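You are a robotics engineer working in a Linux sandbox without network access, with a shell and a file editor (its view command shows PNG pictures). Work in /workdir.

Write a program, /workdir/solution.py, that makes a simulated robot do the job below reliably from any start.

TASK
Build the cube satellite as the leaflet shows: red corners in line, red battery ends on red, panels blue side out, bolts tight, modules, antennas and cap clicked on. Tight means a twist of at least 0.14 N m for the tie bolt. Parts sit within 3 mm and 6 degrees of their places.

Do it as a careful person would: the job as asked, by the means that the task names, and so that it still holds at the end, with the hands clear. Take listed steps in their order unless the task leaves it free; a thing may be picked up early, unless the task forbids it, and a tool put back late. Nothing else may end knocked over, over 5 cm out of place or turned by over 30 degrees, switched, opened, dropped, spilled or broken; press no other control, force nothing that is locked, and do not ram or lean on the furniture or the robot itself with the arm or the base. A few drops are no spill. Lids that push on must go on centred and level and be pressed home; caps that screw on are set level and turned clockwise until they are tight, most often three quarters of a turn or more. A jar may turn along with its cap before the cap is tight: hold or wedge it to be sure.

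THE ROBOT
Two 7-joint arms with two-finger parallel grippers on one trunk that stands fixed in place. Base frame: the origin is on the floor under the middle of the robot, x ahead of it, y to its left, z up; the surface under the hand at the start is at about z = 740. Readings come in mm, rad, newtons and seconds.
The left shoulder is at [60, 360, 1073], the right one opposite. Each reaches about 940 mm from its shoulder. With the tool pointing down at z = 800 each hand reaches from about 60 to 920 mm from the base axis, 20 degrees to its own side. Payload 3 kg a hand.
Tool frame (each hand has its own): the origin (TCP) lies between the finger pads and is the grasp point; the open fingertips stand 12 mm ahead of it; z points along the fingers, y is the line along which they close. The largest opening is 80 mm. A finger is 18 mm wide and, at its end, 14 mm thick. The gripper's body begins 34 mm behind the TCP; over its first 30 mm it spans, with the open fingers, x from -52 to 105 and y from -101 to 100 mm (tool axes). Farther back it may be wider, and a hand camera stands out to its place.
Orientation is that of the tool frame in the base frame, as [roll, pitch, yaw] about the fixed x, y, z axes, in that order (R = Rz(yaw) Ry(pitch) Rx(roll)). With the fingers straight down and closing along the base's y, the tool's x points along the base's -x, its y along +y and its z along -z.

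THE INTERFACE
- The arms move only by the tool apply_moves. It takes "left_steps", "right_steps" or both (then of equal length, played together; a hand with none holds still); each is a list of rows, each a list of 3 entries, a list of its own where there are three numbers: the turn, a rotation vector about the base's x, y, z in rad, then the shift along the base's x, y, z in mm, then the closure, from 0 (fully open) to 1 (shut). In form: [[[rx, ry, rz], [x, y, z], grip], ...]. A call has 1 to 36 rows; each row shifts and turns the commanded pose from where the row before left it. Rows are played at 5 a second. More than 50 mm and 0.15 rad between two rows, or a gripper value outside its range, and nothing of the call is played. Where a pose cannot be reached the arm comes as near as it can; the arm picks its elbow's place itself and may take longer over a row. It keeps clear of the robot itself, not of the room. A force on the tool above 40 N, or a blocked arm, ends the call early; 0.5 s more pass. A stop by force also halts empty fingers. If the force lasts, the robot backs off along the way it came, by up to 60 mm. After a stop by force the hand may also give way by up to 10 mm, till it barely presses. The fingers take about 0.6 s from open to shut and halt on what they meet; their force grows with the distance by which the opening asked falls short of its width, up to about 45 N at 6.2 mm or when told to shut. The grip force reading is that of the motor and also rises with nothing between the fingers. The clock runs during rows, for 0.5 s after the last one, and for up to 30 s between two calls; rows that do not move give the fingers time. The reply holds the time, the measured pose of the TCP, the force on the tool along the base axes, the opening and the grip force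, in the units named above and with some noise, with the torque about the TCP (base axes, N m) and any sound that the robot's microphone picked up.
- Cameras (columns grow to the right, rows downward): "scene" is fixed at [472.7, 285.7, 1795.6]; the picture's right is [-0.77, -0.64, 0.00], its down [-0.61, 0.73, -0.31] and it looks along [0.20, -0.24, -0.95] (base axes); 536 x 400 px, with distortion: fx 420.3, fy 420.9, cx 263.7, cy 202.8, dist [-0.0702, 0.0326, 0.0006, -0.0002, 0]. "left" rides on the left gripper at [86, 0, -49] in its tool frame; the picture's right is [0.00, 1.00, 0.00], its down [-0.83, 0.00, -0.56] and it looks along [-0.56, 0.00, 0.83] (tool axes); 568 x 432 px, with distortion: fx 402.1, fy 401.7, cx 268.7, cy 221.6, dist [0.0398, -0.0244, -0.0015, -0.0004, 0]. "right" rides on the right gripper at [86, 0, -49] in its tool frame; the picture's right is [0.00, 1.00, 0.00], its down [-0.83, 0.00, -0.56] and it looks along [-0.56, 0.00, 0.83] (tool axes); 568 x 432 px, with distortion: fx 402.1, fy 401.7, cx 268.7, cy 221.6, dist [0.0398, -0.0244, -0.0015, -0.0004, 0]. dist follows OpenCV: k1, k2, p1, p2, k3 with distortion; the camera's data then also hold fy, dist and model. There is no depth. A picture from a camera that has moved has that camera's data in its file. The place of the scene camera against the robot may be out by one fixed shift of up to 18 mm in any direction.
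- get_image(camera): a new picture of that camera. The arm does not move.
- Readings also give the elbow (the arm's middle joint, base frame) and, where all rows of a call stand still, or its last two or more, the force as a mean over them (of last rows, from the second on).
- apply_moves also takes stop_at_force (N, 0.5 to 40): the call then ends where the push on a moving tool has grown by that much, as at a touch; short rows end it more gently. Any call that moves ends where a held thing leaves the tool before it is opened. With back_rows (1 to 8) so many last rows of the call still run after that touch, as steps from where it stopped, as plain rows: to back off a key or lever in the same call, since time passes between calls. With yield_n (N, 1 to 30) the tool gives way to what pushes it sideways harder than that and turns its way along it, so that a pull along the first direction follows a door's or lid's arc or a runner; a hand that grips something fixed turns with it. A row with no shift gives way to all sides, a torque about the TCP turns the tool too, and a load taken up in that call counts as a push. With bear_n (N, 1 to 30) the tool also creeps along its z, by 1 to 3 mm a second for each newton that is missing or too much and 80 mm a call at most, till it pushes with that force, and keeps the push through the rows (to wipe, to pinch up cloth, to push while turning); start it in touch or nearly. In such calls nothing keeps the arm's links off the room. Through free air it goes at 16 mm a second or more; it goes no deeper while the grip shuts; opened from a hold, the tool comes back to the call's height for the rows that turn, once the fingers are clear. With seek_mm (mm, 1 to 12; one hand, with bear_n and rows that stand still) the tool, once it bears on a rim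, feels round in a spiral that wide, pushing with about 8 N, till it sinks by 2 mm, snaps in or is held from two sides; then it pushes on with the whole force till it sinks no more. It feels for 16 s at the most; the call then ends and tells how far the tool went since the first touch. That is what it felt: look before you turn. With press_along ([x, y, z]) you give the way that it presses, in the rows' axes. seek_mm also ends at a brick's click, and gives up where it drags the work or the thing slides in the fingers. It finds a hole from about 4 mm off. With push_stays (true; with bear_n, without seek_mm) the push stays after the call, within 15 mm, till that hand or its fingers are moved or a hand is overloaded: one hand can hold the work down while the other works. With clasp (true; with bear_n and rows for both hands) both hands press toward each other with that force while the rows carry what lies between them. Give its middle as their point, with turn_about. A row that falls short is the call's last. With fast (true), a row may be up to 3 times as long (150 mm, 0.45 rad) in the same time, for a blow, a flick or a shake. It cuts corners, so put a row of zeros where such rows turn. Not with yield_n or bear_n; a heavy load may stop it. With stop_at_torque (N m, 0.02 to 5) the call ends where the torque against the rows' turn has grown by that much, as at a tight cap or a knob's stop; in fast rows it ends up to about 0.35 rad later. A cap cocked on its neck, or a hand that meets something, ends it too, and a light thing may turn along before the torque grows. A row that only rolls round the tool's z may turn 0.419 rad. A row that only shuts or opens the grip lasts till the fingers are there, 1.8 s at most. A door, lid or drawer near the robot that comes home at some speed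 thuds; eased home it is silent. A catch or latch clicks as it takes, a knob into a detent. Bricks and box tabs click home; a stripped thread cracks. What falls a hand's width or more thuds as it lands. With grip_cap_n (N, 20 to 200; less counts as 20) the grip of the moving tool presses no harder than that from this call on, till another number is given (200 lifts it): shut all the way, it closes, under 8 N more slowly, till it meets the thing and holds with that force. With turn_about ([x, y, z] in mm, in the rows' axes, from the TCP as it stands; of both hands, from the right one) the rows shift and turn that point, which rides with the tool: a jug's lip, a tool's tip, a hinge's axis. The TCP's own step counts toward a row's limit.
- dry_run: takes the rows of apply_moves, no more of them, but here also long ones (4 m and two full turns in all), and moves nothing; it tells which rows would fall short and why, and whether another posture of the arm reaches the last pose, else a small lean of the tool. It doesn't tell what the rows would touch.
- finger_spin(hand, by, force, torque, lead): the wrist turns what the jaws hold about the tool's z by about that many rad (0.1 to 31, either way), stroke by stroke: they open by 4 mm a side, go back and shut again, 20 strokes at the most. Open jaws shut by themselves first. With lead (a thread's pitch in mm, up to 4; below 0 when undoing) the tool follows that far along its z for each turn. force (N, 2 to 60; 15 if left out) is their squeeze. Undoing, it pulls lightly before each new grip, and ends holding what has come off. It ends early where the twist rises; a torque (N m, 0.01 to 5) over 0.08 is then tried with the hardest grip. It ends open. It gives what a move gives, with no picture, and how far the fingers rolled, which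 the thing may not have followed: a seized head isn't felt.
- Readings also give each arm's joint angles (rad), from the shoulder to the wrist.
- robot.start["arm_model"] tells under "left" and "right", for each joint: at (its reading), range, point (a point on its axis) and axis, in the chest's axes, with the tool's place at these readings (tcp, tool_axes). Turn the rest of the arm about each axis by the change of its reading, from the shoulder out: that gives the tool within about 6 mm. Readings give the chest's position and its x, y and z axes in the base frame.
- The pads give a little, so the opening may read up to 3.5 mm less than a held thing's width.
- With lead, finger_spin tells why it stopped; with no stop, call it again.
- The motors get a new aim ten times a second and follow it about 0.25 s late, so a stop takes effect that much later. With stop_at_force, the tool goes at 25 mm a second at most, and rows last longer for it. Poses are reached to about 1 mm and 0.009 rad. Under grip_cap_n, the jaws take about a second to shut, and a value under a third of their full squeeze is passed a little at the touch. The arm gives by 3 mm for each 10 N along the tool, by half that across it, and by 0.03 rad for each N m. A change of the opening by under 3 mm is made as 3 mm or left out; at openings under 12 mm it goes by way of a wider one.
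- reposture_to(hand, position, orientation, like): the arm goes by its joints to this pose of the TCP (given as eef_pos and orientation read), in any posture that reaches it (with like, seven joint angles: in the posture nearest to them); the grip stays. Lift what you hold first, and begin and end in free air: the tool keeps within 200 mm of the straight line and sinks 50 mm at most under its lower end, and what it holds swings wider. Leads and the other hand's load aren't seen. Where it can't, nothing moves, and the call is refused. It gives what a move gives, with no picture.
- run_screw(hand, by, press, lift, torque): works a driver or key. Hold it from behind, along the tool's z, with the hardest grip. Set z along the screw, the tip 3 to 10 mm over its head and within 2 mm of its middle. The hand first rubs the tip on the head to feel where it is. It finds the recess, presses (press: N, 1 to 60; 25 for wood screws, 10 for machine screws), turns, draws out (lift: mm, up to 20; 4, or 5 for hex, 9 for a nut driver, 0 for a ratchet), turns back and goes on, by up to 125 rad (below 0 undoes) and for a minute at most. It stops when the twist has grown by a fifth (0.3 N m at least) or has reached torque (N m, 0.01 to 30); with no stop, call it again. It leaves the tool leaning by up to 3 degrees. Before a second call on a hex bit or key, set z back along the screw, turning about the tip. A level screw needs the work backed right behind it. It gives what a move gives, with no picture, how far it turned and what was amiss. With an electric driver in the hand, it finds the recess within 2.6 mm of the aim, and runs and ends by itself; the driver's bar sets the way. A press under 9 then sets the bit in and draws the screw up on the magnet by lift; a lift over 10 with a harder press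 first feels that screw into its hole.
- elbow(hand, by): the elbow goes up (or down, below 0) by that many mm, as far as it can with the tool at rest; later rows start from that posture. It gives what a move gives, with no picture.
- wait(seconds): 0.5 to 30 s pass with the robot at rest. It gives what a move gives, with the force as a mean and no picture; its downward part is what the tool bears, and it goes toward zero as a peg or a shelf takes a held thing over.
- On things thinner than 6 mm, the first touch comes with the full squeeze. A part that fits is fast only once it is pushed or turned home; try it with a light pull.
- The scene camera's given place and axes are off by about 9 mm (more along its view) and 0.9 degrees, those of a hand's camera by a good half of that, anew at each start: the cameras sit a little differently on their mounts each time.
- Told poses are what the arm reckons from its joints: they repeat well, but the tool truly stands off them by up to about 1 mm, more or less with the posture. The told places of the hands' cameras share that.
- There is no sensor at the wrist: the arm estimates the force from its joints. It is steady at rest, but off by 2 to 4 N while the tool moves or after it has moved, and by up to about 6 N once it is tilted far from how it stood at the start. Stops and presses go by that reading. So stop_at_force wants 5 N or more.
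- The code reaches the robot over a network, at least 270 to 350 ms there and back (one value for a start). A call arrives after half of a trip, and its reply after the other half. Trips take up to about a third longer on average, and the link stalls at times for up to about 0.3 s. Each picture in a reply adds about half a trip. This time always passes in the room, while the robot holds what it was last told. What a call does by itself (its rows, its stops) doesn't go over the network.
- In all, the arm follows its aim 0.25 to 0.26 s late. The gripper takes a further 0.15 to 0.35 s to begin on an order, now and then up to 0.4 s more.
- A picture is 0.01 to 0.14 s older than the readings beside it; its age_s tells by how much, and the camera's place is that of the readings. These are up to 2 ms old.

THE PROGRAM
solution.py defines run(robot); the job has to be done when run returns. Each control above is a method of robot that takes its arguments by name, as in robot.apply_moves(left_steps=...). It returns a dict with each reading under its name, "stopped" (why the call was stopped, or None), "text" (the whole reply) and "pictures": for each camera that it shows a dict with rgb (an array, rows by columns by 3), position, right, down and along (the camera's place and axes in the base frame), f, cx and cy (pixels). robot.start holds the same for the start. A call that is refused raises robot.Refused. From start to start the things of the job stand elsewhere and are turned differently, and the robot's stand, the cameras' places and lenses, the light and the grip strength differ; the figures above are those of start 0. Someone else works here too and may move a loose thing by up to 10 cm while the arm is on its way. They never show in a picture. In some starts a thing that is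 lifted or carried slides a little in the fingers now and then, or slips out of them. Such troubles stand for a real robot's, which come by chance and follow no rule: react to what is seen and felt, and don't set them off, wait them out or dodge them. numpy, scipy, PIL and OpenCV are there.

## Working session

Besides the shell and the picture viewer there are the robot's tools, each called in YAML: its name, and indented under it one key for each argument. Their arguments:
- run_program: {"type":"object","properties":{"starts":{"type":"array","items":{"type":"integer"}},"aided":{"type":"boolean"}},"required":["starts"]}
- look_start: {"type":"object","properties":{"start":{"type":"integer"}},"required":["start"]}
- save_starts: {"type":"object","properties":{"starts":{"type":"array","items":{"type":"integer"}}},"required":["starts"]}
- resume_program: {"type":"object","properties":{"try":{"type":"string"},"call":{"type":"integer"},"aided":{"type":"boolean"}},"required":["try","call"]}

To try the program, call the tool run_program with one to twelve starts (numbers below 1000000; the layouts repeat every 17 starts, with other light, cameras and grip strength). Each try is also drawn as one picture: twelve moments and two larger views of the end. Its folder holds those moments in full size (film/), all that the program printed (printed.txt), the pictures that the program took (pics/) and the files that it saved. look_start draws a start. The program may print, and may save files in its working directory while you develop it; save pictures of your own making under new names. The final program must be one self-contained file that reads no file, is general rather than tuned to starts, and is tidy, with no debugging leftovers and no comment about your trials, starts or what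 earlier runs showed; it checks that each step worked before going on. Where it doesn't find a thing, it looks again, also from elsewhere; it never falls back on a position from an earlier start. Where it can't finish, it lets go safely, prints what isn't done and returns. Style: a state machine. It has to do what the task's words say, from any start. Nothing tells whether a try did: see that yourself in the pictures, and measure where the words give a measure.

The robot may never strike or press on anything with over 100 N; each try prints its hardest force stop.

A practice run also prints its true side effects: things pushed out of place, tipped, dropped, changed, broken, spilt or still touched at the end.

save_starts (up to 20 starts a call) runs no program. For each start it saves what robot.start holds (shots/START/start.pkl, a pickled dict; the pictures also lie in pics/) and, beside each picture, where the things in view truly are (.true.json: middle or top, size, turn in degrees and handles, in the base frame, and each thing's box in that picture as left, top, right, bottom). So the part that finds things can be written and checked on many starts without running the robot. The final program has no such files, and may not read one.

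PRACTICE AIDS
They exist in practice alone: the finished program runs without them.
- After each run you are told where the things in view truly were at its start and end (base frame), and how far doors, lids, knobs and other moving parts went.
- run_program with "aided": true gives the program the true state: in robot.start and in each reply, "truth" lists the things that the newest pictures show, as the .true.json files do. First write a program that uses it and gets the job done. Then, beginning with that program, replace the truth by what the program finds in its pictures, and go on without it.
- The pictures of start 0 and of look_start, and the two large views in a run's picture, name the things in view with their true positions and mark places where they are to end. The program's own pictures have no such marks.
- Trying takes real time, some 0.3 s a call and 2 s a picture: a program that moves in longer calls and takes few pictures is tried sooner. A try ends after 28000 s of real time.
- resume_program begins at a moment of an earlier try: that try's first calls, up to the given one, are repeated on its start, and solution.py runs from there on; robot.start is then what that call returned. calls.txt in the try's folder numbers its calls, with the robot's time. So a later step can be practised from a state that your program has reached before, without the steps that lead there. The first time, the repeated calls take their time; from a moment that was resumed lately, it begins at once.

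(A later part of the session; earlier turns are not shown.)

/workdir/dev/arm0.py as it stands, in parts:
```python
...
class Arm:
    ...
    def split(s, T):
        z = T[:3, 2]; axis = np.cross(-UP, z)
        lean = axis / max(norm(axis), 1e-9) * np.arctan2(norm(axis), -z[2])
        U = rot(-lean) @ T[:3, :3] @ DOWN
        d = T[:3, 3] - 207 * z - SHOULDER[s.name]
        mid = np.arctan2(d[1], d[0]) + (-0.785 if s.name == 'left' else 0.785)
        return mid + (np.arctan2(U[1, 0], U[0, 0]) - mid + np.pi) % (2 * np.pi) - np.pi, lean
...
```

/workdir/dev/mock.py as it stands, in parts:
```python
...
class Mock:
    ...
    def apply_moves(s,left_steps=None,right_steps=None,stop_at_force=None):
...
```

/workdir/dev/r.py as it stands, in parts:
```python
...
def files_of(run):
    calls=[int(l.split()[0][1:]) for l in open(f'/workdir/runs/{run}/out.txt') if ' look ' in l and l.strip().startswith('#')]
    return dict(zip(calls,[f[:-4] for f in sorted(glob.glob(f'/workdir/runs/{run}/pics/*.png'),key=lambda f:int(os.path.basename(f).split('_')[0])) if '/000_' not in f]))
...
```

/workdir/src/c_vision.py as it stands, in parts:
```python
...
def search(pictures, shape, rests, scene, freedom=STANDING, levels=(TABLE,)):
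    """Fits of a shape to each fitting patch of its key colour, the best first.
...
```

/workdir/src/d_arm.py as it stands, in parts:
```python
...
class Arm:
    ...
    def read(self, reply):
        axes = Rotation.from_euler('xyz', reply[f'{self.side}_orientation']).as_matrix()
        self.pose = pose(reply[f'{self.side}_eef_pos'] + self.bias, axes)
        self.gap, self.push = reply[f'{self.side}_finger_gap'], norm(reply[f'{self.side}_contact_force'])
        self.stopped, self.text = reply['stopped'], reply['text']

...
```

```bash
cd /workdir; cat tmp/all.txt | cut -c1-300; cat > dev/lg.py <<'EOF'
import sys,re
# lg.py run from_pattern [n] [-v]: condensed log
run,pat=sys.argv[1:3]; n=int(sys.argv[3]) if len(sys.argv)>3 else 60; v='-v' in sys.argv
L=open(f'/workdir/runs/{run}/out.txt' if not run.startswith('tmp') else f'/workdir/{run}/out.txt').read().split('\n')
i=int(pat) if pat.isdigit() else next(i for i,l in enumerate(L) if re.search(pat,l)); out=[]
for k,l in enumerate(L[i:],i):
    l=re.sub(r'stops so far: \d+, the hardest at \d+ N ?','',l); l=re.sub(r'stopped in row (\d+) \(\w+ hand\): the force on the tool changed.*',r'TOUCH row \1',l); l=re.sub(r' cpu\d+ rt\d+','',l); l=re.sub(r' \d+\.\ds$','',l)
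    if not v and (l.strip().startswith('#') and not re.search('TOUCH|heard|stopped|spin|twist|reach|look',l)): continue
    if l[:1].isupper(): l='%d %s'%(k,l)
    out.append(re.sub(r' +',' ',l)[:190])
    if len(out)>=n: break
print('\n'.join(out))
EOF
python3 dev/lg.py 027_start6 "plan orange" 120
```

```text
t1054 rt81 blocked  | mishaps None
2 2 undone [] []
t1065 rt86 blocked  | mishaps None
14 14 undone [] []
t1160 rt96 blocked  | mishaps [':not in sight: bolt block']
13 13 undone [] []
 plan orange module (618.3 -161.1 739.6 y-19.7 t0.1) left cost 0.0 w 30 pick (618.3 -161.2 759.1 y-20 l0) put (744.0 99.7 815.0 y-0 l-0) to (744.0 99.7 793.5 y-0.0 t0.0) FINAL
338 APPROACH t267 tries 0 orange module
 #132 look l (618.2 -160.9 804.3 y-20 l0)
 [171] track orange module (619.2 -161.5 739.7 y-19.8 t0.1) e0.99 c1.00 n115 d[ 0.8 -0.4 0.1]
 truth [618.0, -161.0, 750.0] -110.0 0 mine [ 619.2 -161.5 750.3]
343 PICK t272 tries 0 orange module
 held (619.0 -161.5 747.6 y-20.1 t0.1) in hand [ 0.56 -0. 9.12] feeler 0
349 CARRY t280 tries 0 orange module
351 ALIGN t284 tries 0 orange module
 #138 look l (744.2 99.1 827.6 y-0 l-0)
 [172] track orange module (744.1 99.1 808.0 y-0.1 t0.3) e0.76 c0.92 n50 d[0.5 0. 0. ]
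 [173] track orange module (743.2 99.1 808.7 y-0.1 t0.1) e0.88 c0.91 n48 d[-0.4 -0. 0.8]
 [174] track orange module (743.3 99.1 808.6 y-0.1 t0.1) e0.85 c0.91 n48 d[-0.3 -0. 6.7]
 [175] track None (770.3 99.5 762.4 y-0.0 t0.1) e0.68 c0.73 n558 d[ 0.3 -0.2 0.4]
 held (744.1 99.1 808.0 y-0.1 t0.3) in hand [0.01 0. 9.07] feeler 0
 truth [743.0, 99.0, 819.0] -90.0 0 mine [744.2 99.1 818.5]
359 LOWER t284 tries 0 orange module
 #140 l n6 f6 (745.3 99.0 817.4 y-0 l-0) gap 29.2 gf 35 F [1, 1, 0] TOUCH row 6
 lowered BLOCKED h 14.3
364 ALIGN t291 tries 0 orange module
 #142 look l (745.1 99.0 827.8 y-0 l-0)
 [176] track orange module (745.1 99.0 808.2 y-0.0 t0.2) e0.84 c0.92 n50 d[ 0.6 -0. 0. ]
 [177] track orange module (744.3 99.0 808.9 y-0.1 t0.1) e0.96 c0.91 n48 d[-0.2 -0. 0.7]
 [178] track orange module (744.5 99.0 808.7 y-0.1 t0.0) e0.94 c0.91 n49 d[-0.1 0. 6.6]
 [179] track None (770.2 99.5 762.1 y-0.0 t0.1) e0.67 c0.73 n560 d[ 0.2 -0.2 0.1]
 held (745.1 99.0 808.2 y-0.0 t0.2) in hand [-0.05 0. 9.07] feeler 1
 truth [743.0, 99.0, 819.0] -90.0 0 mine [745.1 99. 818.7]
372 LOWER t291 tries 0 orange module
 #144 l n6 f6 (744.8 99.0 817.6 y-0 l-1) gap 29.2 gf 35 F [-1, 1, 1] TOUCH row 6
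 lowered BLOCKED h 14.5
377 ALIGN t297 tries 0 orange module
 #146 look l (745.0 99.0 827.7 y-0 l-1)
 [180] track orange module (745.2 99.0 808.1 y-0.1 t0.3) e0.80 c0.94 n50 d[0.5 0. 0. ]
 [181] track orange module (744.2 99.0 808.8 y-0.1 t0.5) e0.92 c0.93 n48 d[-0.4 0. 0.8]
 [182] track orange module (744.3 99.0 808.7 y-0.1 t0.4) e0.92 c0.93 n49 d[-0.3 0. 6.6]
 [183] track None (770.6 99.6 762.2 y-0.0 t0.1) e0.66 c0.75 n561 d[ 0.5 -0.1 0.2]
 held (745.2 99.0 808.1 y-0.1 t0.3) in hand [-0.03 0.01 9.08] feeler 2
 truth [743.0, 99.0, 819.0] -90.0 1 mine [745.1 99. 818.6]
385 LOWER t297 tries 0 orange module
 lowered BLOCKED h 13.3
390 ALIGN t303 tries 0 orange module
 #150 look l (745.6 98.9 826.6 y-0 l-0)
 [184] track orange module (745.5 98.9 807.0 y-0.1 t0.3) e0.74 c0.92 n50 d[0.5 0. 0. ]
 [185] track orange module (744.3 98.9 807.9 y-0.0 t0.3) e0.94 c0.91 n51 d[-0.8 -0. 0.9]
 [186] track orange module (744.3 98.9 807.8 y-0.0 t0.4) e0.94 c0.91 n51 d[-0.7 -0. 6.9]
 [187] track None (770.3 99.5 762.1 y-0.1 t0.1) e0.61 c0.73 n560 d[ 0.2 -0.2 0.1]
 held (744.3 98.9 807.8 y-0.0 t0.4) in hand [ 1.23 -0.02 8.26] feeler 3
 truth [744.0, 99.0, 818.0] -90.0 0 mine [744.4 98.9 818.4]
398 LOWER t303 tries 0 orange module
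 #152 l n6 f6 (745.5 99.8 816.8 y-0 l-0) gap 29.2 gf 35 F [0, 1, 0] TOUCH row 6
 lowered BLOCKED h 15.1
403 ALIGN t309 tries 0 orange module
 #154 look l (745.7 99.9 827.5 y-0 l-0)
 [188] track orange module (744.8 99.9 808.7 y-0.1 t0.3) e0.92 c0.90 n48 d[ 0.2 0. -0. ]
 [189] track orange module (744.9 99.9 808.7 y-0.1 t0.5) e0.92 c0.90 n48 d[ 0.3 0. -0. ]
 [190] track orange module (745.0 99.9 808.5 y-0.1 t0.4) e0.92 c0.90 n48 d[0.5 0. 5.8]
 [191] track None (770.3 99.9 762.3 y-0.1 t0.1) e0.67 c0.75 n557 d[0.3 0.2 0.3]
 held (744.8 99.9 808.7 y-0.1 t0.3) in hand [ 1.03 -0.01 8.27] feeler 4
 truth [744.0, 100.0, 818.0] -90.0 1 mine [744.7 99.9 819.2]
411 LOWER t309 tries 0 orange module
 lowered BLOCKED h 13.0
416 ALIGN t315 tries 0 orange module
 #158 look l (744.9 100.3 825.7 y-0 l-0)
 [192] track orange module (743.8 100.3 806.9 y-0.1 t0.2) e0.96 c0.91 n48 d[ 0.2 0. -0. ]
 [193] track orange module (743.8 100.3 807.0 y-0.1 t0.1) e0.96 c0.91 n48 d[0.2 0. 0.1]
 [194] track orange module (744.0 100.3 806.8 y-0.1 t0.1) e0.96 c0.91 n48 d[0.4 0. 5.9]
 [195] track None (769.9 99.7 762.2 y-0.1 t0.1) e0.60 c0.73 n544 d[-0.1 0. 0.2]
 held (743.8 100.3 806.9 y-0.1 t0.2) in hand [ 1.05 -0.01 8.27] feeler 5
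 truth [743.0, 100.0, 817.0] -90.0 0 mine [743.9 100.3 817.4]
424 LOWER t315 tries 0 orange module
 #160 l n6 f6 (745.2 99.3 817.1 y-0 l-0) gap 29.2 gf 35 F [0, 2, 0] TOUCH row 6
 lowered BLOCKED h 14.2
429 ALIGN t321 tries 0 orange module
 #162 look l (745.2 99.5 826.7 y-0 l-0)
 [196] track orange module (743.9 99.5 807.9 y-0.0 t0.4) e0.92 c0.90 n51 d[ 0. -0. 0.]
 [197] track orange module (743.8 99.5 808.0 y-0.0 t0.3) e0.94 c0.90 n50 d[-0.1 -0. 0.1]
 [198] track orange module (743.9 99.5 808.0 y-0.0 t0.3) e0.94 c0.90 n50 d[-0. -0. 6.1]
 [199] track None (770.1 99.8 762.3 y-0.1 t0.1) e0.63 c0.74 n558 d[0.1 0.1 0.3]
 held (743.9 99.5 807.9 y-0.0 t0.4) in hand [ 1.22 -0.02 8.25] feeler 6
 truth [744.0, 99.0, 818.0] -90.0 0 mine [744. 99.5 818.5]
437 LOWER t321 tries 0 orange module
 #164 l n6 f6 (747.6 99.7 818.3 y-0 l-1) gap 29.2 gf 35 F [0, 1, 1] TOUCH row 6
 lowered BLOCKED h 14.3
442 ALIGN t327 tries 0 orange module
 #166 look l (747.6 99.9 826.9 y-0 l-1)
 [200] track orange module (746.8 99.9 808.1 y-0.1 t0.4) e0.92 c0.86 n48 d[ 0.3 0. -0. ]
 [201] track orange module (746.9 99.9 808.1 y-0.1 t0.7) e0.96 c0.86 n48 d[ 0.4 0. -0. ]
 [202] track orange module (747.1 99.9 807.9 y-0.1 t0.5) e0.94 c0.86 n48 d[0.6 0. 5.8]
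 [203] track None (770.2 99.7 762.2 y-0.1 t0.0) e0.66 c0.74 n556 d[0.1 0. 0.2]
 held (746.8 99.9 808.1 y-0.1 t0.4) in hand [ 1.01 -0.01 8.27] feeler 7
 truth [746.0, 100.0, 818.0] -90.0 1 mine [746.7 99.9 818.6]
450 LOWER t327 tries 0 orange module
 #168 l n6 f6 (744.5 99.7 817.4 y-0 l-0) gap 29.2 gf 35 F [0, 2, 0] TOUCH row 6
 lowered BLOCKED h 14.4
455 ALIGN t332 tries 0 orange module
 #170 look l (744.6 99.4 826.9 y-0 l-0)
 [204] track orange module (743.5 99.4 808.1 y-0.1 t0.2) e0.92 c0.93 n48 d[0.2 0. 0. ]
 [205] track orange module (743.5 99.4 808.2 y-0.1 t0.1) e0.92 c0.93 n48 d[0.2 0. 0.1]
 [206] track orange module (743.7 99.4 808.0 y-0.1 t0.1) e0.92 c0.93 n48 d[0.3 0. 5.9]
 [207] track None (770.1 99.6 762.4 y-0.1 t0.0) e0.62 c0.75 n559 d[ 0.1 -0.1 0.4]
 held (743.5 99.4 808.1 y-0.1 t0.2) in hand [ 1.07 -0.01 8.26] feeler 8
 truth [743.0, 99.0, 818.0] -90.0 0 mine [743.5 99.4 818.7]
463 LOWER t332 tries 0 orange module
 #172 l n6 f6 (745.2 100.7 817.9 y-0 l-1) gap 29.2 gf 34 F [0, 1, 1] TOUCH row 6
 lowered BLOCKED h 14.3
468 ALIGN t338 tries 0 orange module
 #174 look l (745.0 101.1 827.0 y-0 l-1)
 [208] track orange module (744.1 101.1 808.2 y-0.1 t0.4) e0.92 c0.89 n48 d[ 0.2 0. -0. ]
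 [209] track orange module (744.1 101.1 808.3 y-0.1 t0.6) e0.94 c0.89 n48 d[0.2 0. 0.1]
 [210] track orange module (744.3 101.1 808.1 y-0.1 t0.5) e0.94 c0.89 n48 d[0.4 0. 5.9]
 [211] track None (770.1 99.9 762.1 y-0.1 t0.1) e0.63 c0.75 n546 d[0.1 0.2 0.1]
 held (744.1 101.1 808.2 y-0.1 t0.4) in hand [ 1.08 -0.01 8.26] feeler 9
 truth [744.0, 101.0, 818.0] -90.0 1 mine [744. 101.1 818.7]
476 LOWER t338 tries 0 orange module
 #176 l n6 f6 (745.3 98.9 817.2 y-0 l0) gap 29.2 gf 35 F [1, 1, 0] TOUCH row 6
 lowered BLOCKED h 14.2
481 SET_ASIDE t344 tries 0 orange module
482 CARRY t344 tries 1 orange module
484 ALIGN t348 tries 1 orange module
 #179 look l (780.3 374.9 767.3 y-0 l-0)
```

```bash
cd /workdir; for s in 3 5 6 7; do echo == $s; python3 dev/lg.py 027_start$s "plan orange" 2000 -v | awk '/plan (blue|panel)/{if(/panel/)exit} /LOWER.*module/{f=1} /ALIGN|RELEASE|SET_ASIDE/{f=0} f&&/ f6| f7|lowered in/{print substr($0,1,95)} /ALIGN.*module/{g=1} g&&/truth/{t=$0; g=0} /LOWER.*module/{print "   " $5, t}' | paste -sd' ' | sed 's/   \(orange\|purple\)/\n\1/g' | sed 's/gap [0-9.]* gf [0-9]*//g; s/  */ /g' | cut -c1-200; done
```

```text
== 3
 0 truth [744.0, 100.0, 819.0] -89.0 0 mine [746.2 100.4 818.4] #138 l n6 f6 (742.4 99.7 817.2 y-0 l-10) F [1, -1, 3] 0 truth [743.0, 99.0, 818.0] -90.0 0 mine [744. 99.7 817.9] #142 l n6 f6 (743.0 10
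== 5
 0 truth [743.0, 100.0, 818.0] -90.0 0 mine [746.7 100.1 818.6] #151 r n6 f6 (740.4 100.0 817.8 y0 l-20) F [-2, -1, 5] 0 truth [741.0, 99.0, 815.0] -90.0 0 mine [740.7 99.6 816.4] #155 r n6 f6 (743.6 
== 6
 0 truth [743.0, 99.0, 819.0] -90.0 0 mine [744.2 99.1 818.5] #140 l n6 f6 (745.3 99.0 817.4 y-0 l-0) F [1, 1, 0] TOUCH row 6 0 truth [743.0, 99.0, 819.0] -90.0 0 mine [745.1 99. 818.7] #144 l n6 f6 (
== 7
 0 truth [741.0, 100.0, 819.0] -90.0 0 mine [744.5 100.7 818.7] #148 l n6 f6 (742.1 100.6 818.1 y-0 l-10) F [0, 0, 2] TOUCH row 6 0 truth [742.0, 100.0, 819.0] -90.0 0 mine [745.5 100.5 818.9] #152 l Traceback (most recent call last):
  File "/workdir/dev/lg.py", line 12, in <module>
    print('\n'.join(out))
    ~~~~~^^^^^^^^^^^^^^^^
BrokenPipeError: [Errno 32] Broken pipe
```

```bash
cd /workdir; cat > dev/lo.py <<'EOF'
import sys,re
# lo.py part runs...: one line per lowering
pat=sys.argv[1]
for run in sys.argv[2:]:
    print('==',run); cur=None
    for k,l in enumerate(open(f'/workdir/runs/{run}/out.txt')):
        if l[:1].isupper():
            if cur and not l.startswith('LOWER'): print(re.sub(r' +',' ',cur)); cur=None
            if l.startswith('ALIGN') and re.search(pat,l): cur='%d %s'%(k,l.split()[6][:6])
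            continue
        if cur is None: continue
        m=re.search(r'#(\d+) look (\w) \((.*?)\)',l)
        if m: cur+=' #%s %s %s'%(m[1],m[2],' '.join(m[3].split()[3:]))
        m=re.search(r'track None.* e(\S+) .*d(\[.*?\])',l)
        if m: cur+=' err'+m[2]
        m=re.search(r'in hand (\[.*?\]) feeler (\d+)',l)
        if m: cur+=' inh%s f%s'%(m[1],m[2])
        m=re.search(r'truth \[(.*?)\] (\S+) (\S+) mine \[(.*?)\]',l)
        if m: a=[float(x) for x in m[1].replace(',',' ').split()]; b=[float(x) for x in m[4].split()]; cur+=' T-M(%.1f %.1f %.1f) tilt %s'%(*[x-y for x,y in zip(a,b)],m[3])
        m=re.search(r'#\d+ \w n\d+ f\d+ \((\S+ \S+ \S+) .*F (\[.*?\])(.*)',l)
        if m: cur+=' > %s F%s%s'%(m[1],m[2].replace(',',''),'!' if 'stopped' in m[3] else '')
        m=re.search(r'lowered (\w+) h (\S+)',l)
        if m: cur+=' X' if m[1]!='in' else ' IN '+m[2]
EOF
python3 dev/lo.py module 027_start3 027_start5 027_start6 027_start7
```

```text
== 027_start3
347 orange #136 l y0 l-10 err[0.7 0.1 0.4] inh[-1.71 0. 9.26] f0 T-M(-2.2 -0.4 0.6) tilt 0 > 742.4 99.7 817.2 F[1 -1 3] X
360 orange #140 l y-0 l-10 err[0.8 0.5 0.1] inh[-0.55 -0. 9.1 ] f1 T-M(-1.0 -0.7 0.1) tilt 0 > 743.0 100.6 814.7 F[1 0 0] IN 1.6
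451 purple #176 l y-0 l0 err[0.6 0. 0.3] inh[-1.72 -0. 9.42] f0 T-M(-2.7 -0.7 0.1) tilt 0 > 744.0 99.9 846.2 F[0 0 -1]! X
464 purple #180 l y-0 l0 err[ 0.4 -0. 0. ] inh[-1.9 -0. 9.42] f1 T-M(-2.3 0.3 1.0) tilt 0 > 743.2 100.0 846.5 F[0 2 4] X
477 purple #184 l y-0 l0 err[0.3 0.1 0.1] inh[0.08 0. 9.47] f2 T-M(-0.8 0.1 0.8) tilt 0 > 745.4 99.7 843.5 F[0 1 -1] IN 1.9
== 027_start5
375 orange #149 r y-0 l-20 err[ 0.2 -0.3 0.5] inh[-1.81 0. 9.29] f0 T-M(-3.7 -0.1 -0.6) tilt 0 > 740.4 100.0 817.8 F[-2 -1 5] X
388 orange #153 r y0 l-20 err[ 0.3 -0.4 0.2] inh[ 1.71 -0.03 7.06] f1 T-M(0.3 -0.6 -1.4) tilt 0 > 743.6 100.0 816.0 F[-3 -2 3] X
401 orange #157 r y0 l-21 err[ 0.3 -0.3 0.1] inh[ 1.94 -0.04 6.94] f2 T-M(0.4 -0.3 -1.2) tilt 1 > 745.1 99.6 817.8 F[-1 0 0]! X
414 orange #161 r y-0 l-21 err[ 0.2 -0.3 0.3] inh[ 1.91 -0.04 6.95] f3 T-M(1.0 -0.2 -1.4) tilt 1 > 743.2 99.1 813.9 F[-1 0 1] IN 2.4
506 purple #198 l y0 l-0 err[0.6 0. 0.8] inh[0.68 0.01 6.75] f0 T-M(-1.6 -0.8 -1.8) tilt 1 > 745.8 99.6 843.8 F[2 -1 -1]! X
519 purple #202 l y0 l0 err[ 0.1 -0.1 1.1] inh[0.66 0.02 6.74] f1 T-M(-1.3 -0.6 -1.9) tilt 1 > 745.5 99.8 842.0 F[2 0 -1] IN 2.1
== 027_start6
351 orange #138 l y-0 l-0 err[ 0.3 -0.2 0.4] inh[0.01 0. 9.07] f0 T-M(-1.2 -0.1 0.5) tilt 0 > 745.3 99.0 817.4 F[1 1 0]! X
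364 orange #142 l y-0 l-0 err[ 0.2 -0.2 0.1] inh[-0.05 0. 9.07] f1 T-M(-2.1 0.0 0.3) tilt 0 > 744.8 99.0 817.6 F[-1 1 1]! X
377 orange #146 l y-0 l-1 err[ 0.5 -0.1 0.2] inh[-0.03 0.01 9.08] f2 T-M(-2.1 0.0 0.4) tilt 1 > 745.9 98.8 817.1 F[0 2 4] X
390 orange #150 l y-0 l-0 err[ 0.2 -0.2 0.1] inh[ 1.23 -0.02 8.26] f3 T-M(-0.4 0.1 -0.4) tilt 0 > 745.5 99.8 816.8 F[0 1 0]! X
403 orange #154 l y-0 l-0 err[0.3 0.2 0.3] inh[ 1.03 -0.01 8.27] f4 T-M(-0.7 0.1 -1.2) tilt 1 > 745.4 99.9 817.0 F[2 1 4] X
416 orange #158 l y-0 l-0 err[-0.1 0. 0.2] inh[ 1.05 -0.01 8.27] f5 T-M(-0.9 -0.3 -0.4) tilt 0 > 745.2 99.3 817.1 F[0 2 0]! X
429 orange #162 l y-0 l-0 err[0.1 0.1 0.3] inh[ 1.22 -0.02 8.25] f6 T-M(0.0 -0.5 -0.5) tilt 0 > 747.6 99.7 818.3 F[0 1 1]! X
442 orange #166 l y-0 l-1 err[0.1 0. 0.2] inh[ 1.01 -0.01 8.27] f7 T-M(-0.7 0.1 -0.6) tilt 1 > 744.5 99.7 817.4 F[0 2 0]! X
455 orange #170 l y-0 l-0 err[ 0.1 -0.1 0.4] inh[ 1.07 -0.01 8.26] f8 T-M(-0.5 -0.4 -0.7) tilt 0 > 745.2 100.7 817.9 F[0 1 1]! X
468 orange #174 l y-0 l-1 err[0.1 0.2 0.1] inh[ 1.08 -0.01 8.26] f9 T-M(0.0 -0.1 -0.7) tilt 1 > 745.3 98.9 817.2 F[1 1 0]! X
484 orange #179 l y-0 l-0 inh[ 0.71 -0.02 8.29] f0 T-M(-0.7 0.1 0.0) tilt 1 > 780.1 374.8 759.3 F[0 1 1]! IN 0.7
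519 orange #194 l y-0 l-0 err[ 0.2 -0.1 0.2] inh[-0.63 -0.01 9.19] f0 T-M(-1.1 0.2 -0.9) tilt 1 > 744.0 99.8 815.7 F[0 2 1] IN 2.3
611 purple #231 r y-0 l-10 err[ 0.2 -0.1 0.4] inh[-0.64 -0.02 7.14] f0 T-M(-1.5 0.2 -0.5) tilt 0 > 743.3 99.9 844.3 F[0 0 1]! X
624 purple #235 r y-0 l-10 err[ 0.3 -0.2 0.5] inh[-0.66 -0.02 7.13] f1 T-M(-1.8 0.3 -1.5) tilt 0 > 742.3 99.9 845.2 F[1 0 1]! X
637 purple #239 r y-0 l-10 err[ 0.1 -0.1 0.6] inh[-0.65 -0.02 7.13] f2 T-M(-1.0 0.1 -0.7) tilt 0 > 743.1 99.4 844.4 F[0 0 0]! X
650 purple #243 r y-0 l-10 err[-0. -0.4 0.7] inh[-0.67 -0.02 7.13] f3 T-M(-0.9 -0.3 -1.6) tilt 0 > 742.1 99.4 844.8 F[0 0 1]! X
663 purple #247 r y-0 l-10 err[ 0.1 -0.1 0.8] inh[-0.67 -0.02 7.13] f4 T-M(-1.0 -0.3 -1.5) tilt 0 > 742.5 100.1 844.3 F[0 0 2]! X
676 purple #251 r y-0 l-10 err[-0. -0.3 0.7] inh[-0.65 -0.02 7.12] f5 T-M(-1.4 0.0 -1.5) tilt 0 > 742.5 99.0 843.9 F[0 -1 4] X
689 purple #255 r y-0 l-10 err[ 0.2 -0.4 0.6] inh[-0.68 -0.02 7.13] f6 T-M(-1.6 0.2 -1.6) tilt 0 > 743.8 99.4 841.5 F[0 0 1] IN 1.9
== 027_start7
377 orange #146 l y-0 l-10 err[1.2 0.3 0.7] inh[-1.26 0. 9.24] f0 T-M(-3.5 -0.7 0.3) tilt 0 > 742.1 100.6 818.1 F[0 0 2]! X
390 orange #150 l y-0 l-10 err[1.1 0.4 0.9] inh[-1.84 0.01 9.32] f1 T-M(-3.5 -0.5 0.1) tilt 0 > 741.4 100.0 818.1 F[1 1 5] X
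403 orange #154 l y-0 l-10 err[0.9 0.2 0.9] inh[-1.34 -0. 9.25] f2 T-M(-3.5 -0.6 -0.2) tilt 0 > 742.3 100.1 818.1 F[0 4 4]! X
416 orange #158 l y-0 l-10 err[1. 0. 0.8] inh[-1.62 0. 9.3 ] f3 T-M(-3.4 0.5 0.6) tilt 1 > 740.7 100.0 818.0 F[-1 1 4] X
429 orange #162 l y-0 l-10 err[1.4 0.5 0.7] inh[-1.33 0. 9.25] f4 T-M(-3.7 -0.2 0.3) tilt 0 > 742.7 100.8 818.1 F[1 0 5] X
442 orange #166 l y0 l-10 err[0.9 0.4 0.7] inh[-1.37 -0. 9.26] f5 T-M(-3.6 0.2 0.1) tilt 0 > 741.3 100.0 818.1 F[-1 1 6] X
455 orange #170 l y-0 l-10 err[1.1 0.3 1. ] inh[-1.36 0. 9.26] f6 T-M(-3.3 -0.1 0.1) tilt 0 > 743.0 100.4 818.2 F[-1 2 3]! X
468 orange #174 l y-0 l-10 err[0.9 0.2 0.8] inh[-1.64 0. 9.3 ] f7 T-M(-4.0 -0.3 0.0) tilt 0 > 740.3 100.0 818.2 F[-1 1 3]! X
481 orange #178 l y-0 l-10 err[1. 0.2 0.7] inh[-1.28 -0.01 9.24] f8 T-M(-3.0 0.1 0.9) tilt 0 > 741.7 101.9 818.1 F[0 3 7] X
494 orange #182 l y-0 l-10 err[1.1 0.3 0.9] inh[-1.32 -0. 9.25] f9 T-M(-3.5 0.0 0.2) tilt 0 > 741.6 98.8 818.1 F[2 2 6] X
510 orange #187 l y-0 l-10 inh[-1.56 0. 9.29] f0 T-M(-3.8 0.3 0.5) tilt 0 > 617.3 -150.0 759.2 F[-1 0 6] IN -0.7
545 orange #202 l y0 l-0 err[0.8 0.2 0.5] inh[-0.27 0. 9.22] f0 T-M(-0.9 -0.2 -1.2) tilt 1 > 744.5 100.2 815.5 F[-1 2 3] IN 1.7
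701 purple #268 l y-0 l10 err[ 1.2 -0.3 -0.2] inh[-0.16 -0.01 8.87] f0 T-M(-1.1 0.3 0.2) tilt 1 > 746.0 99.6 845.5 F[1 1 4]! X
714 purple #272 l y0 l10 err[ 0.4 -0.8 0.4] inh[-0.18 -0.01 8.86] f1 T-M(-0.4 0.6 -0.4) tilt 1 > 745.6 99.6 843.4 F[2 2 3] IN 2.1
```

```bash
cd /workdir; cp solution.py tmp/sol_dev.py; cat > solution.py <<'EOF'
import numpy as np
from scipy.spatial.transform import Rotation
def run(robot):
    out=open('out.txt','w'); np.set_printoptions(precision=1,suppress=True,linewidth=200,floatmode='fixed')
    cmd=np.array(robot.start['left_eef_pos'],float); R0=Rotation.from_euler('xyz',robot.start['left_orientation'])
    def go(d,n=1,z=1,tag='',**kw):
        nonlocal cmd
        rows=[[[0,0,0],(np.array(d)/n).tolist(),0.5]]*n+[[[0,0,0],[0,0,0],0.5]]*z
        r=robot.apply_moves(left_steps=rows,**kw); cmd=cmd+d
        e=np.array(r['left_eef_pos'])-cmd
        print(tag,np.array(d,float),'err',e,'rot',1000*(Rotation.from_euler('xyz',r['left_orientation'])*R0.inv()).as_rotvec(),'q',np.round(np.array(r['left_joint angles'])*1000).astype(int),file=out,flush=True); return e
    go(np.array([744,100,860])-cmd,12,tag='far')
    for k in range(3): go([0,0,0],tag='zero')
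    for s in (1,-1):
        for k in range(8): go([0,.3*s,0],tag='y')
    for s in (1,-1):
        for k in range(6): go([.3*s,0,0],tag='x')
    for k in range(4):
        go([0,0,-6],2,tag='down'); go([0,0,-6],4,tag='down f',stop_at_force=6); go([0,0,12],3,tag='up')
    for k in range(8): go([0,0,-1],tag='z')
    for k in range(3):
        go([0,0,20],2,tag='up'); go([0,0,-20],4,tag='down')
    for k in range(3):
        go([0,20,0],2,tag='side'); go([0,-20,0],4,tag='back')
EOF
```

```text
(no output)
```

run_program:
  starts: [6]
  aided: true

```text
start 6: the program ran to its end; ended at 90 s after 64 calls; force stops 0; side effects: none; picture: runs/028_start6/film.png
truly, at the start (base frame, mm): yellow battery deck middle [648.0, 261.0, 757.0], turned -115.0 degrees; green computer deck middle [645.0, 460.0, 757.0], turned -102.0 degrees; blue radio deck middle [804.0, 275.0, 757.0], turned -105.0 degrees; top plate middle [802.0, 457.0, 751.0], turned -112.0 degrees; battery cell middle [609.0, -70.0, 755.0], turned -90.0 degrees; battery cell middle [651.0, -70.0, 755.0], turned -90.0 degrees; solar panel middle [820.0, -124.0, 785.0], turned -90.0 degrees; solar panel middle [820.0, -216.0, 785.0], turned -90.0 degrees; solar panel middle [868.0, -124.0, 785.0], turned -90.0 degrees; solar panel middle [870.0, -216.0, 785.0], turned -90.0 degrees; orange plug in module middle [618.0, -161.0, 750.0], turned -110.0 degrees; purple plug in module middle [668.0, -262.0, 750.0], turned -78.0 degrees; tie bolt middle [730.0, -50.0, 800.0], turned -90.0 degrees; tie bolt middle [730.0, -94.0, 800.0], turned -90.0 degrees; tie bolt middle [730.0, -138.0, 800.0], turned -90.0 degrees; tie bolt middle [730.0, -182.0, 800.0], turned -90.0 degrees
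truly, at the end (base frame, mm): yellow battery deck middle [648.0, 261.0, 757.0], turned -115.0 degrees; green computer deck middle [645.0, 460.0, 757.0], turned -102.0 degrees; blue radio deck middle [804.0, 275.0, 757.0], turned -105.0 degrees; top plate middle [802.0, 457.0, 751.0], turned -112.0 degrees; battery cell middle [609.0, -70.0, 755.0], turned -90.0 degrees; battery cell middle [651.0, -70.0, 755.0], turned -90.0 degrees; solar panel middle [820.0, -124.0, 785.0], turned -90.0 degrees; solar panel middle [820.0, -216.0, 785.0], turned -90.0 degrees; solar panel middle [868.0, -124.0, 785.0], turned -90.0 degrees; solar panel middle [870.0, -216.0, 785.0], turned -90.0 degrees; orange plug in module middle [618.0, -161.0, 750.0], turned -110.0 degrees; purple plug in module middle [668.0, -262.0, 750.0], turned -78.0 degrees; tie bolt middle [730.0, -50.0, 800.0], turned -90.0 degrees; tie bolt middle [730.0, -94.0, 800.0], turned -90.0 degrees; tie bolt middle [730.0, -138.0, 800.0], turned -90.0 degrees; tie bolt middle [730.0, -182.0, 800.0], turned -90.0 degrees
```

```bash
cd /workdir; cat runs/028_start6/out.txt | sed 's/  */ /g'
```

```text
far [ 164.8 -68.6 -214.5] err [-0.8 0.6 -0.6] rot [0.0 1.0 0.0] q [ 293 815 93 1400 -84 932 407]
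zero [0.0 0.0 0.0] err [-0.8 0.6 -0.5] rot [0.0 0.0 0.0] q [ 293 813 93 1401 -84 930 407]
zero [0.0 0.0 0.0] err [-0.8 0.5 -0.6] rot [0.0 0.0 0.0] q [ 293 815 93 1401 -84 930 407]
zero [0.0 0.0 0.0] err [-0.8 0.5 -0.5] rot [0.0 0.0 0.0] q [ 293 815 93 1401 -84 930 407]
y [0.0 0.3 0.0] err [-0.8 0.2 -0.6] rot [0.0 0.0 0.0] q [ 293 815 93 1401 -84 930 407]
y [0.0 0.3 0.0] err [-0.8 0.0 -0.6] rot [0.0 0.0 0.0] q [ 293 815 93 1401 -84 930 407]
y [0.0 0.3 0.0] err [-0.5 0.8 -0.3] rot [0.0 0.0 0.0] q [ 291 813 93 1403 -84 930 405]
y [0.0 0.3 0.0] err [-0.5 0.4 -0.4] rot [0.0 0.0 0.0] q [ 291 813 93 1403 -84 930 405]
y [0.0 0.3 0.0] err [-0.5 0.1 -0.3] rot [0.0 0.0 0.0] q [ 291 813 93 1403 -84 930 405]
y [0.0 0.3 0.0] err [-0.7 0.8 -0.6] rot [0.0 0.0 0.0] q [ 290 812 93 1405 -84 929 403]
y [0.0 0.3 0.0] err [-0.8 0.4 -0.6] rot [0.0 0.0 0.0] q [ 290 813 93 1405 -84 929 403]
y [0.0 0.3 0.0] err [-0.7 0.1 -0.6] rot [0.0 0.0 0.0] q [ 290 813 93 1405 -84 929 403]
y [ 0.0 -0.3 0.0] err [-0.7 0.4 -0.6] rot [0.0 0.0 0.0] q [ 290 813 93 1405 -84 929 403]
y [ 0.0 -0.3 0.0] err [-0.8 0.7 -0.6] rot [0.0 0.0 0.0] q [ 290 813 93 1405 -84 929 403]
y [ 0.0 -0.3 0.0] err [-0.7 1.0 -0.6] rot [0.0 0.0 0.0] q [ 290 813 93 1405 -84 929 403]
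y [ 0.0 -0.3 0.0] err [-1.0 0.1 -0.7] rot [0.0 0.0 0.0] q [ 291 813 93 1403 -84 930 405]
y [ 0.0 -0.3 0.0] err [-1.0 0.4 -0.6] rot [0.0 0.0 0.0] q [ 291 813 93 1403 -84 930 405]
y [ 0.0 -0.3 0.0] err [-1.0 0.7 -0.6] rot [0.0 0.0 0.0] q [ 291 813 93 1403 -84 930 405]
y [ 0.0 -0.3 0.0] err [-0.8 0.0 -0.7] rot [0.0 0.0 0.0] q [ 293 815 93 1401 -84 930 407]
y [ 0.0 -0.3 0.0] err [-0.8 0.4 -0.7] rot [0.0 0.0 0.0] q [ 293 813 93 1401 -84 930 407]
x [0.3 0.0 0.0] err [-0.7 0.4 -0.3] rot [0.0 0.0 0.0] q [ 293 817 93 1398 -84 932 407]
x [0.3 0.0 0.0] err [-0.9 0.4 -0.3] rot [0.0 0.0 0.0] q [ 293 817 93 1398 -84 932 407]
x [0.3 0.0 0.0] err [ 0.0 -0.1 -0.6] rot [0.0 0.0 0.0] q [ 293 820 93 1391 -84 935 407]
x [0.3 0.0 0.0] err [-0.4 -0.1 -0.5] rot [0.0 0.0 0.0] q [ 293 820 93 1391 -84 935 407]
x [0.3 0.0 0.0] err [-0.7 -0.1 -0.5] rot [0.0 0.0 0.0] q [ 293 820 93 1391 -84 935 407]
x [0.3 0.0 0.0] err [-0.9 -0.1 -0.5] rot [0.0 0.0 0.0] q [ 293 820 93 1391 -84 935 407]
x [-0.3 0.0 0.0] err [-0.7 -0.1 -0.5] rot [0.0 0.0 0.0] q [ 293 820 93 1391 -84 935 407]
x [-0.3 0.0 0.0] err [-0.4 -0.1 -0.5] rot [0.0 0.0 0.0] q [ 293 820 93 1391 -84 935 407]
x [-0.3 0.0 0.0] err [-0.1 -0.1 -0.5] rot [0.0 0.0 0.0] q [ 293 820 93 1391 -84 935 407]
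x [-0.3 0.0 0.0] err [-0.9 0.3 -0.2] rot [0.0 0.0 0.0] q [ 293 817 93 1398 -84 932 407]
x [-0.3 0.0 0.0] err [-0.6 0.3 -0.3] rot [0.0 0.0 0.0] q [ 293 817 93 1398 -84 932 407]
x [-0.3 0.0 0.0] err [-0.3 0.3 -0.3] rot [0.0 0.0 0.0] q [ 293 817 93 1398 -84 932 407]
down [ 0.0 0.0 -6.0] err [-0.5 0.2 -0.1] rot [0.0 0.0 0.0] q [ 293 826 93 1398 -84 923 407]
down f [ 0.0 0.0 -6.0] err [-0.2 0.2 -0.1] rot [0.0 0.0 0.0] q [ 295 836 91 1396 -86 915 407]
up [ 0.0 0.0 12.0] err [-0.5 0.3 -0.4] rot [0.0 0.0 0.0] q [ 293 815 93 1400 -84 932 407]
down [ 0.0 0.0 -6.0] err [-0.7 0.1 -0.6] rot [0.0 0.0 0.0] q [ 293 826 91 1400 -84 922 407]
down f [ 0.0 0.0 -6.0] err [-0.7 0.0 -0.4] rot [0.0 0.0 0.0] q [ 295 834 91 1398 -86 913 407]
up [ 0.0 0.0 12.0] err [-0.9 0.0 -0.7] rot [0.0 0.0 0.0] q [ 293 815 93 1401 -84 930 407]
down [ 0.0 0.0 -6.0] err [-1.0 0.0 -0.1] rot [0.0 0.0 0.0] q [ 295 824 91 1400 -84 922 407]
down f [ 0.0 0.0 -6.0] err [-0.5 0.4 -0.8] rot [0.0 0.0 0.0] q [ 295 836 91 1398 -84 913 407]
up [ 0.0 0.0 12.0] err [-0.7 0.3 -0.4] rot [0.0 0.0 0.0] q [ 293 813 91 1401 -82 930 407]
down [ 0.0 0.0 -6.0] err [-1.0 0.5 -0.7] rot [0.0 0.0 0.0] q [ 295 824 91 1401 -84 922 407]
down f [ 0.0 0.0 -6.0] err [-1.0 0.3 -0.1] rot [0.0 0.0 0.0] q [ 295 833 89 1400 -84 913 407]
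up [ 0.0 0.0 12.0] err [-0.1 0.2 -0.2] rot [0.0 0.0 0.0] q [ 295 817 91 1396 -82 932 405]
z [ 0.0 0.0 -1.0] err [-0.2 0.1 -0.5] rot [0.0 0.0 0.0] q [ 295 819 91 1396 -82 930 405]
z [ 0.0 0.0 -1.0] err [-0.2 0.2 -0.3] rot [0.0 0.0 0.0] q [ 295 820 91 1396 -82 930 405]
z [ 0.0 0.0 -1.0] err [-0.3 0.2 -0.4] rot [0.0 0.0 0.0] q [ 295 822 91 1396 -82 929 407]
z [ 0.0 0.0 -1.0] err [-0.3 0.0 -0.5] rot [0.0 0.0 0.0] q [ 295 822 91 1396 -82 927 407]
z [ 0.0 0.0 -1.0] err [-0.1 0.0 -0.4] rot [0.0 0.0 0.0] q [ 295 824 91 1396 -82 925 407]
z [ 0.0 0.0 -1.0] err [-0.2 0.1 -0.2] rot [0.0 0.0 0.0] q [ 295 826 91 1396 -82 923 407]
z [ 0.0 0.0 -1.0] err [-0.3 0.0 -0.4] rot [0.0 0.0 0.0] q [ 295 827 89 1396 -84 922 407]
z [ 0.0 0.0 -1.0] err [-0.3 -0.2 -0.4] rot [0.0 0.0 0.0] q [ 295 829 89 1396 -84 920 407]
up [ 0.0 0.0 20.0] err [-0.2 0.1 -0.4] rot [0.0 0.0 0.0] q [ 293 798 91 1398 -80 951 405]
down [ 0.0 0.0 -20.0] err [-0.3 0.6 0.0] rot [0.0 0.0 0.0] q [ 295 827 89 1398 -82 920 405]
up [ 0.0 0.0 20.0] err [-0.7 0.1 -0.1] rot [0.0 0.0 0.0] q [ 295 796 91 1398 -80 951 405]
down [ 0.0 0.0 -20.0] err [-0.4 0.3 -0.6] rot [0.0 0.0 0.0] q [ 297 829 89 1398 -82 920 405]
up [ 0.0 0.0 20.0] err [-0.7 -0.1 -0.1] rot [0.0 0.0 0.0] q [ 295 796 91 1398 -79 951 405]
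down [ 0.0 0.0 -20.0] err [-0.4 0.4 -0.4] rot [0.0 0.0 0.0] q [ 297 829 87 1398 -80 920 405]
side [ 0.0 20.0 0.0] err [-0.6 0.6 -0.3] rot [0.0 0.0 0.0] q [ 271 805 86 1442 -79 899 379]
back [ 0.0 -20.0 0.0] err [-0.2 0.8 -0.4] rot [0.0 0.0 0.0] q [ 297 827 87 1398 -80 920 403]
side [ 0.0 20.0 0.0] err [-0.4 0.4 -0.5] rot [0.0 0.0 0.0] q [ 271 805 84 1440 -77 901 379]
back [ 0.0 -20.0 0.0] err [-1.1 0.5 -0.5] rot [0.0 0.0 0.0] q [ 298 826 86 1401 -80 918 405]
side [ 0.0 20.0 0.0] err [-0.3 0.8 -0.4] rot [0.0 0.0 0.0] q [ 272 805 84 1440 -77 901 377]
back [ 0.0 -20.0 0.0] err [-0.1 1.0 -0.6] rot [0.0 0.0 0.0] q [ 297 829 86 1396 -79 920 403]
```

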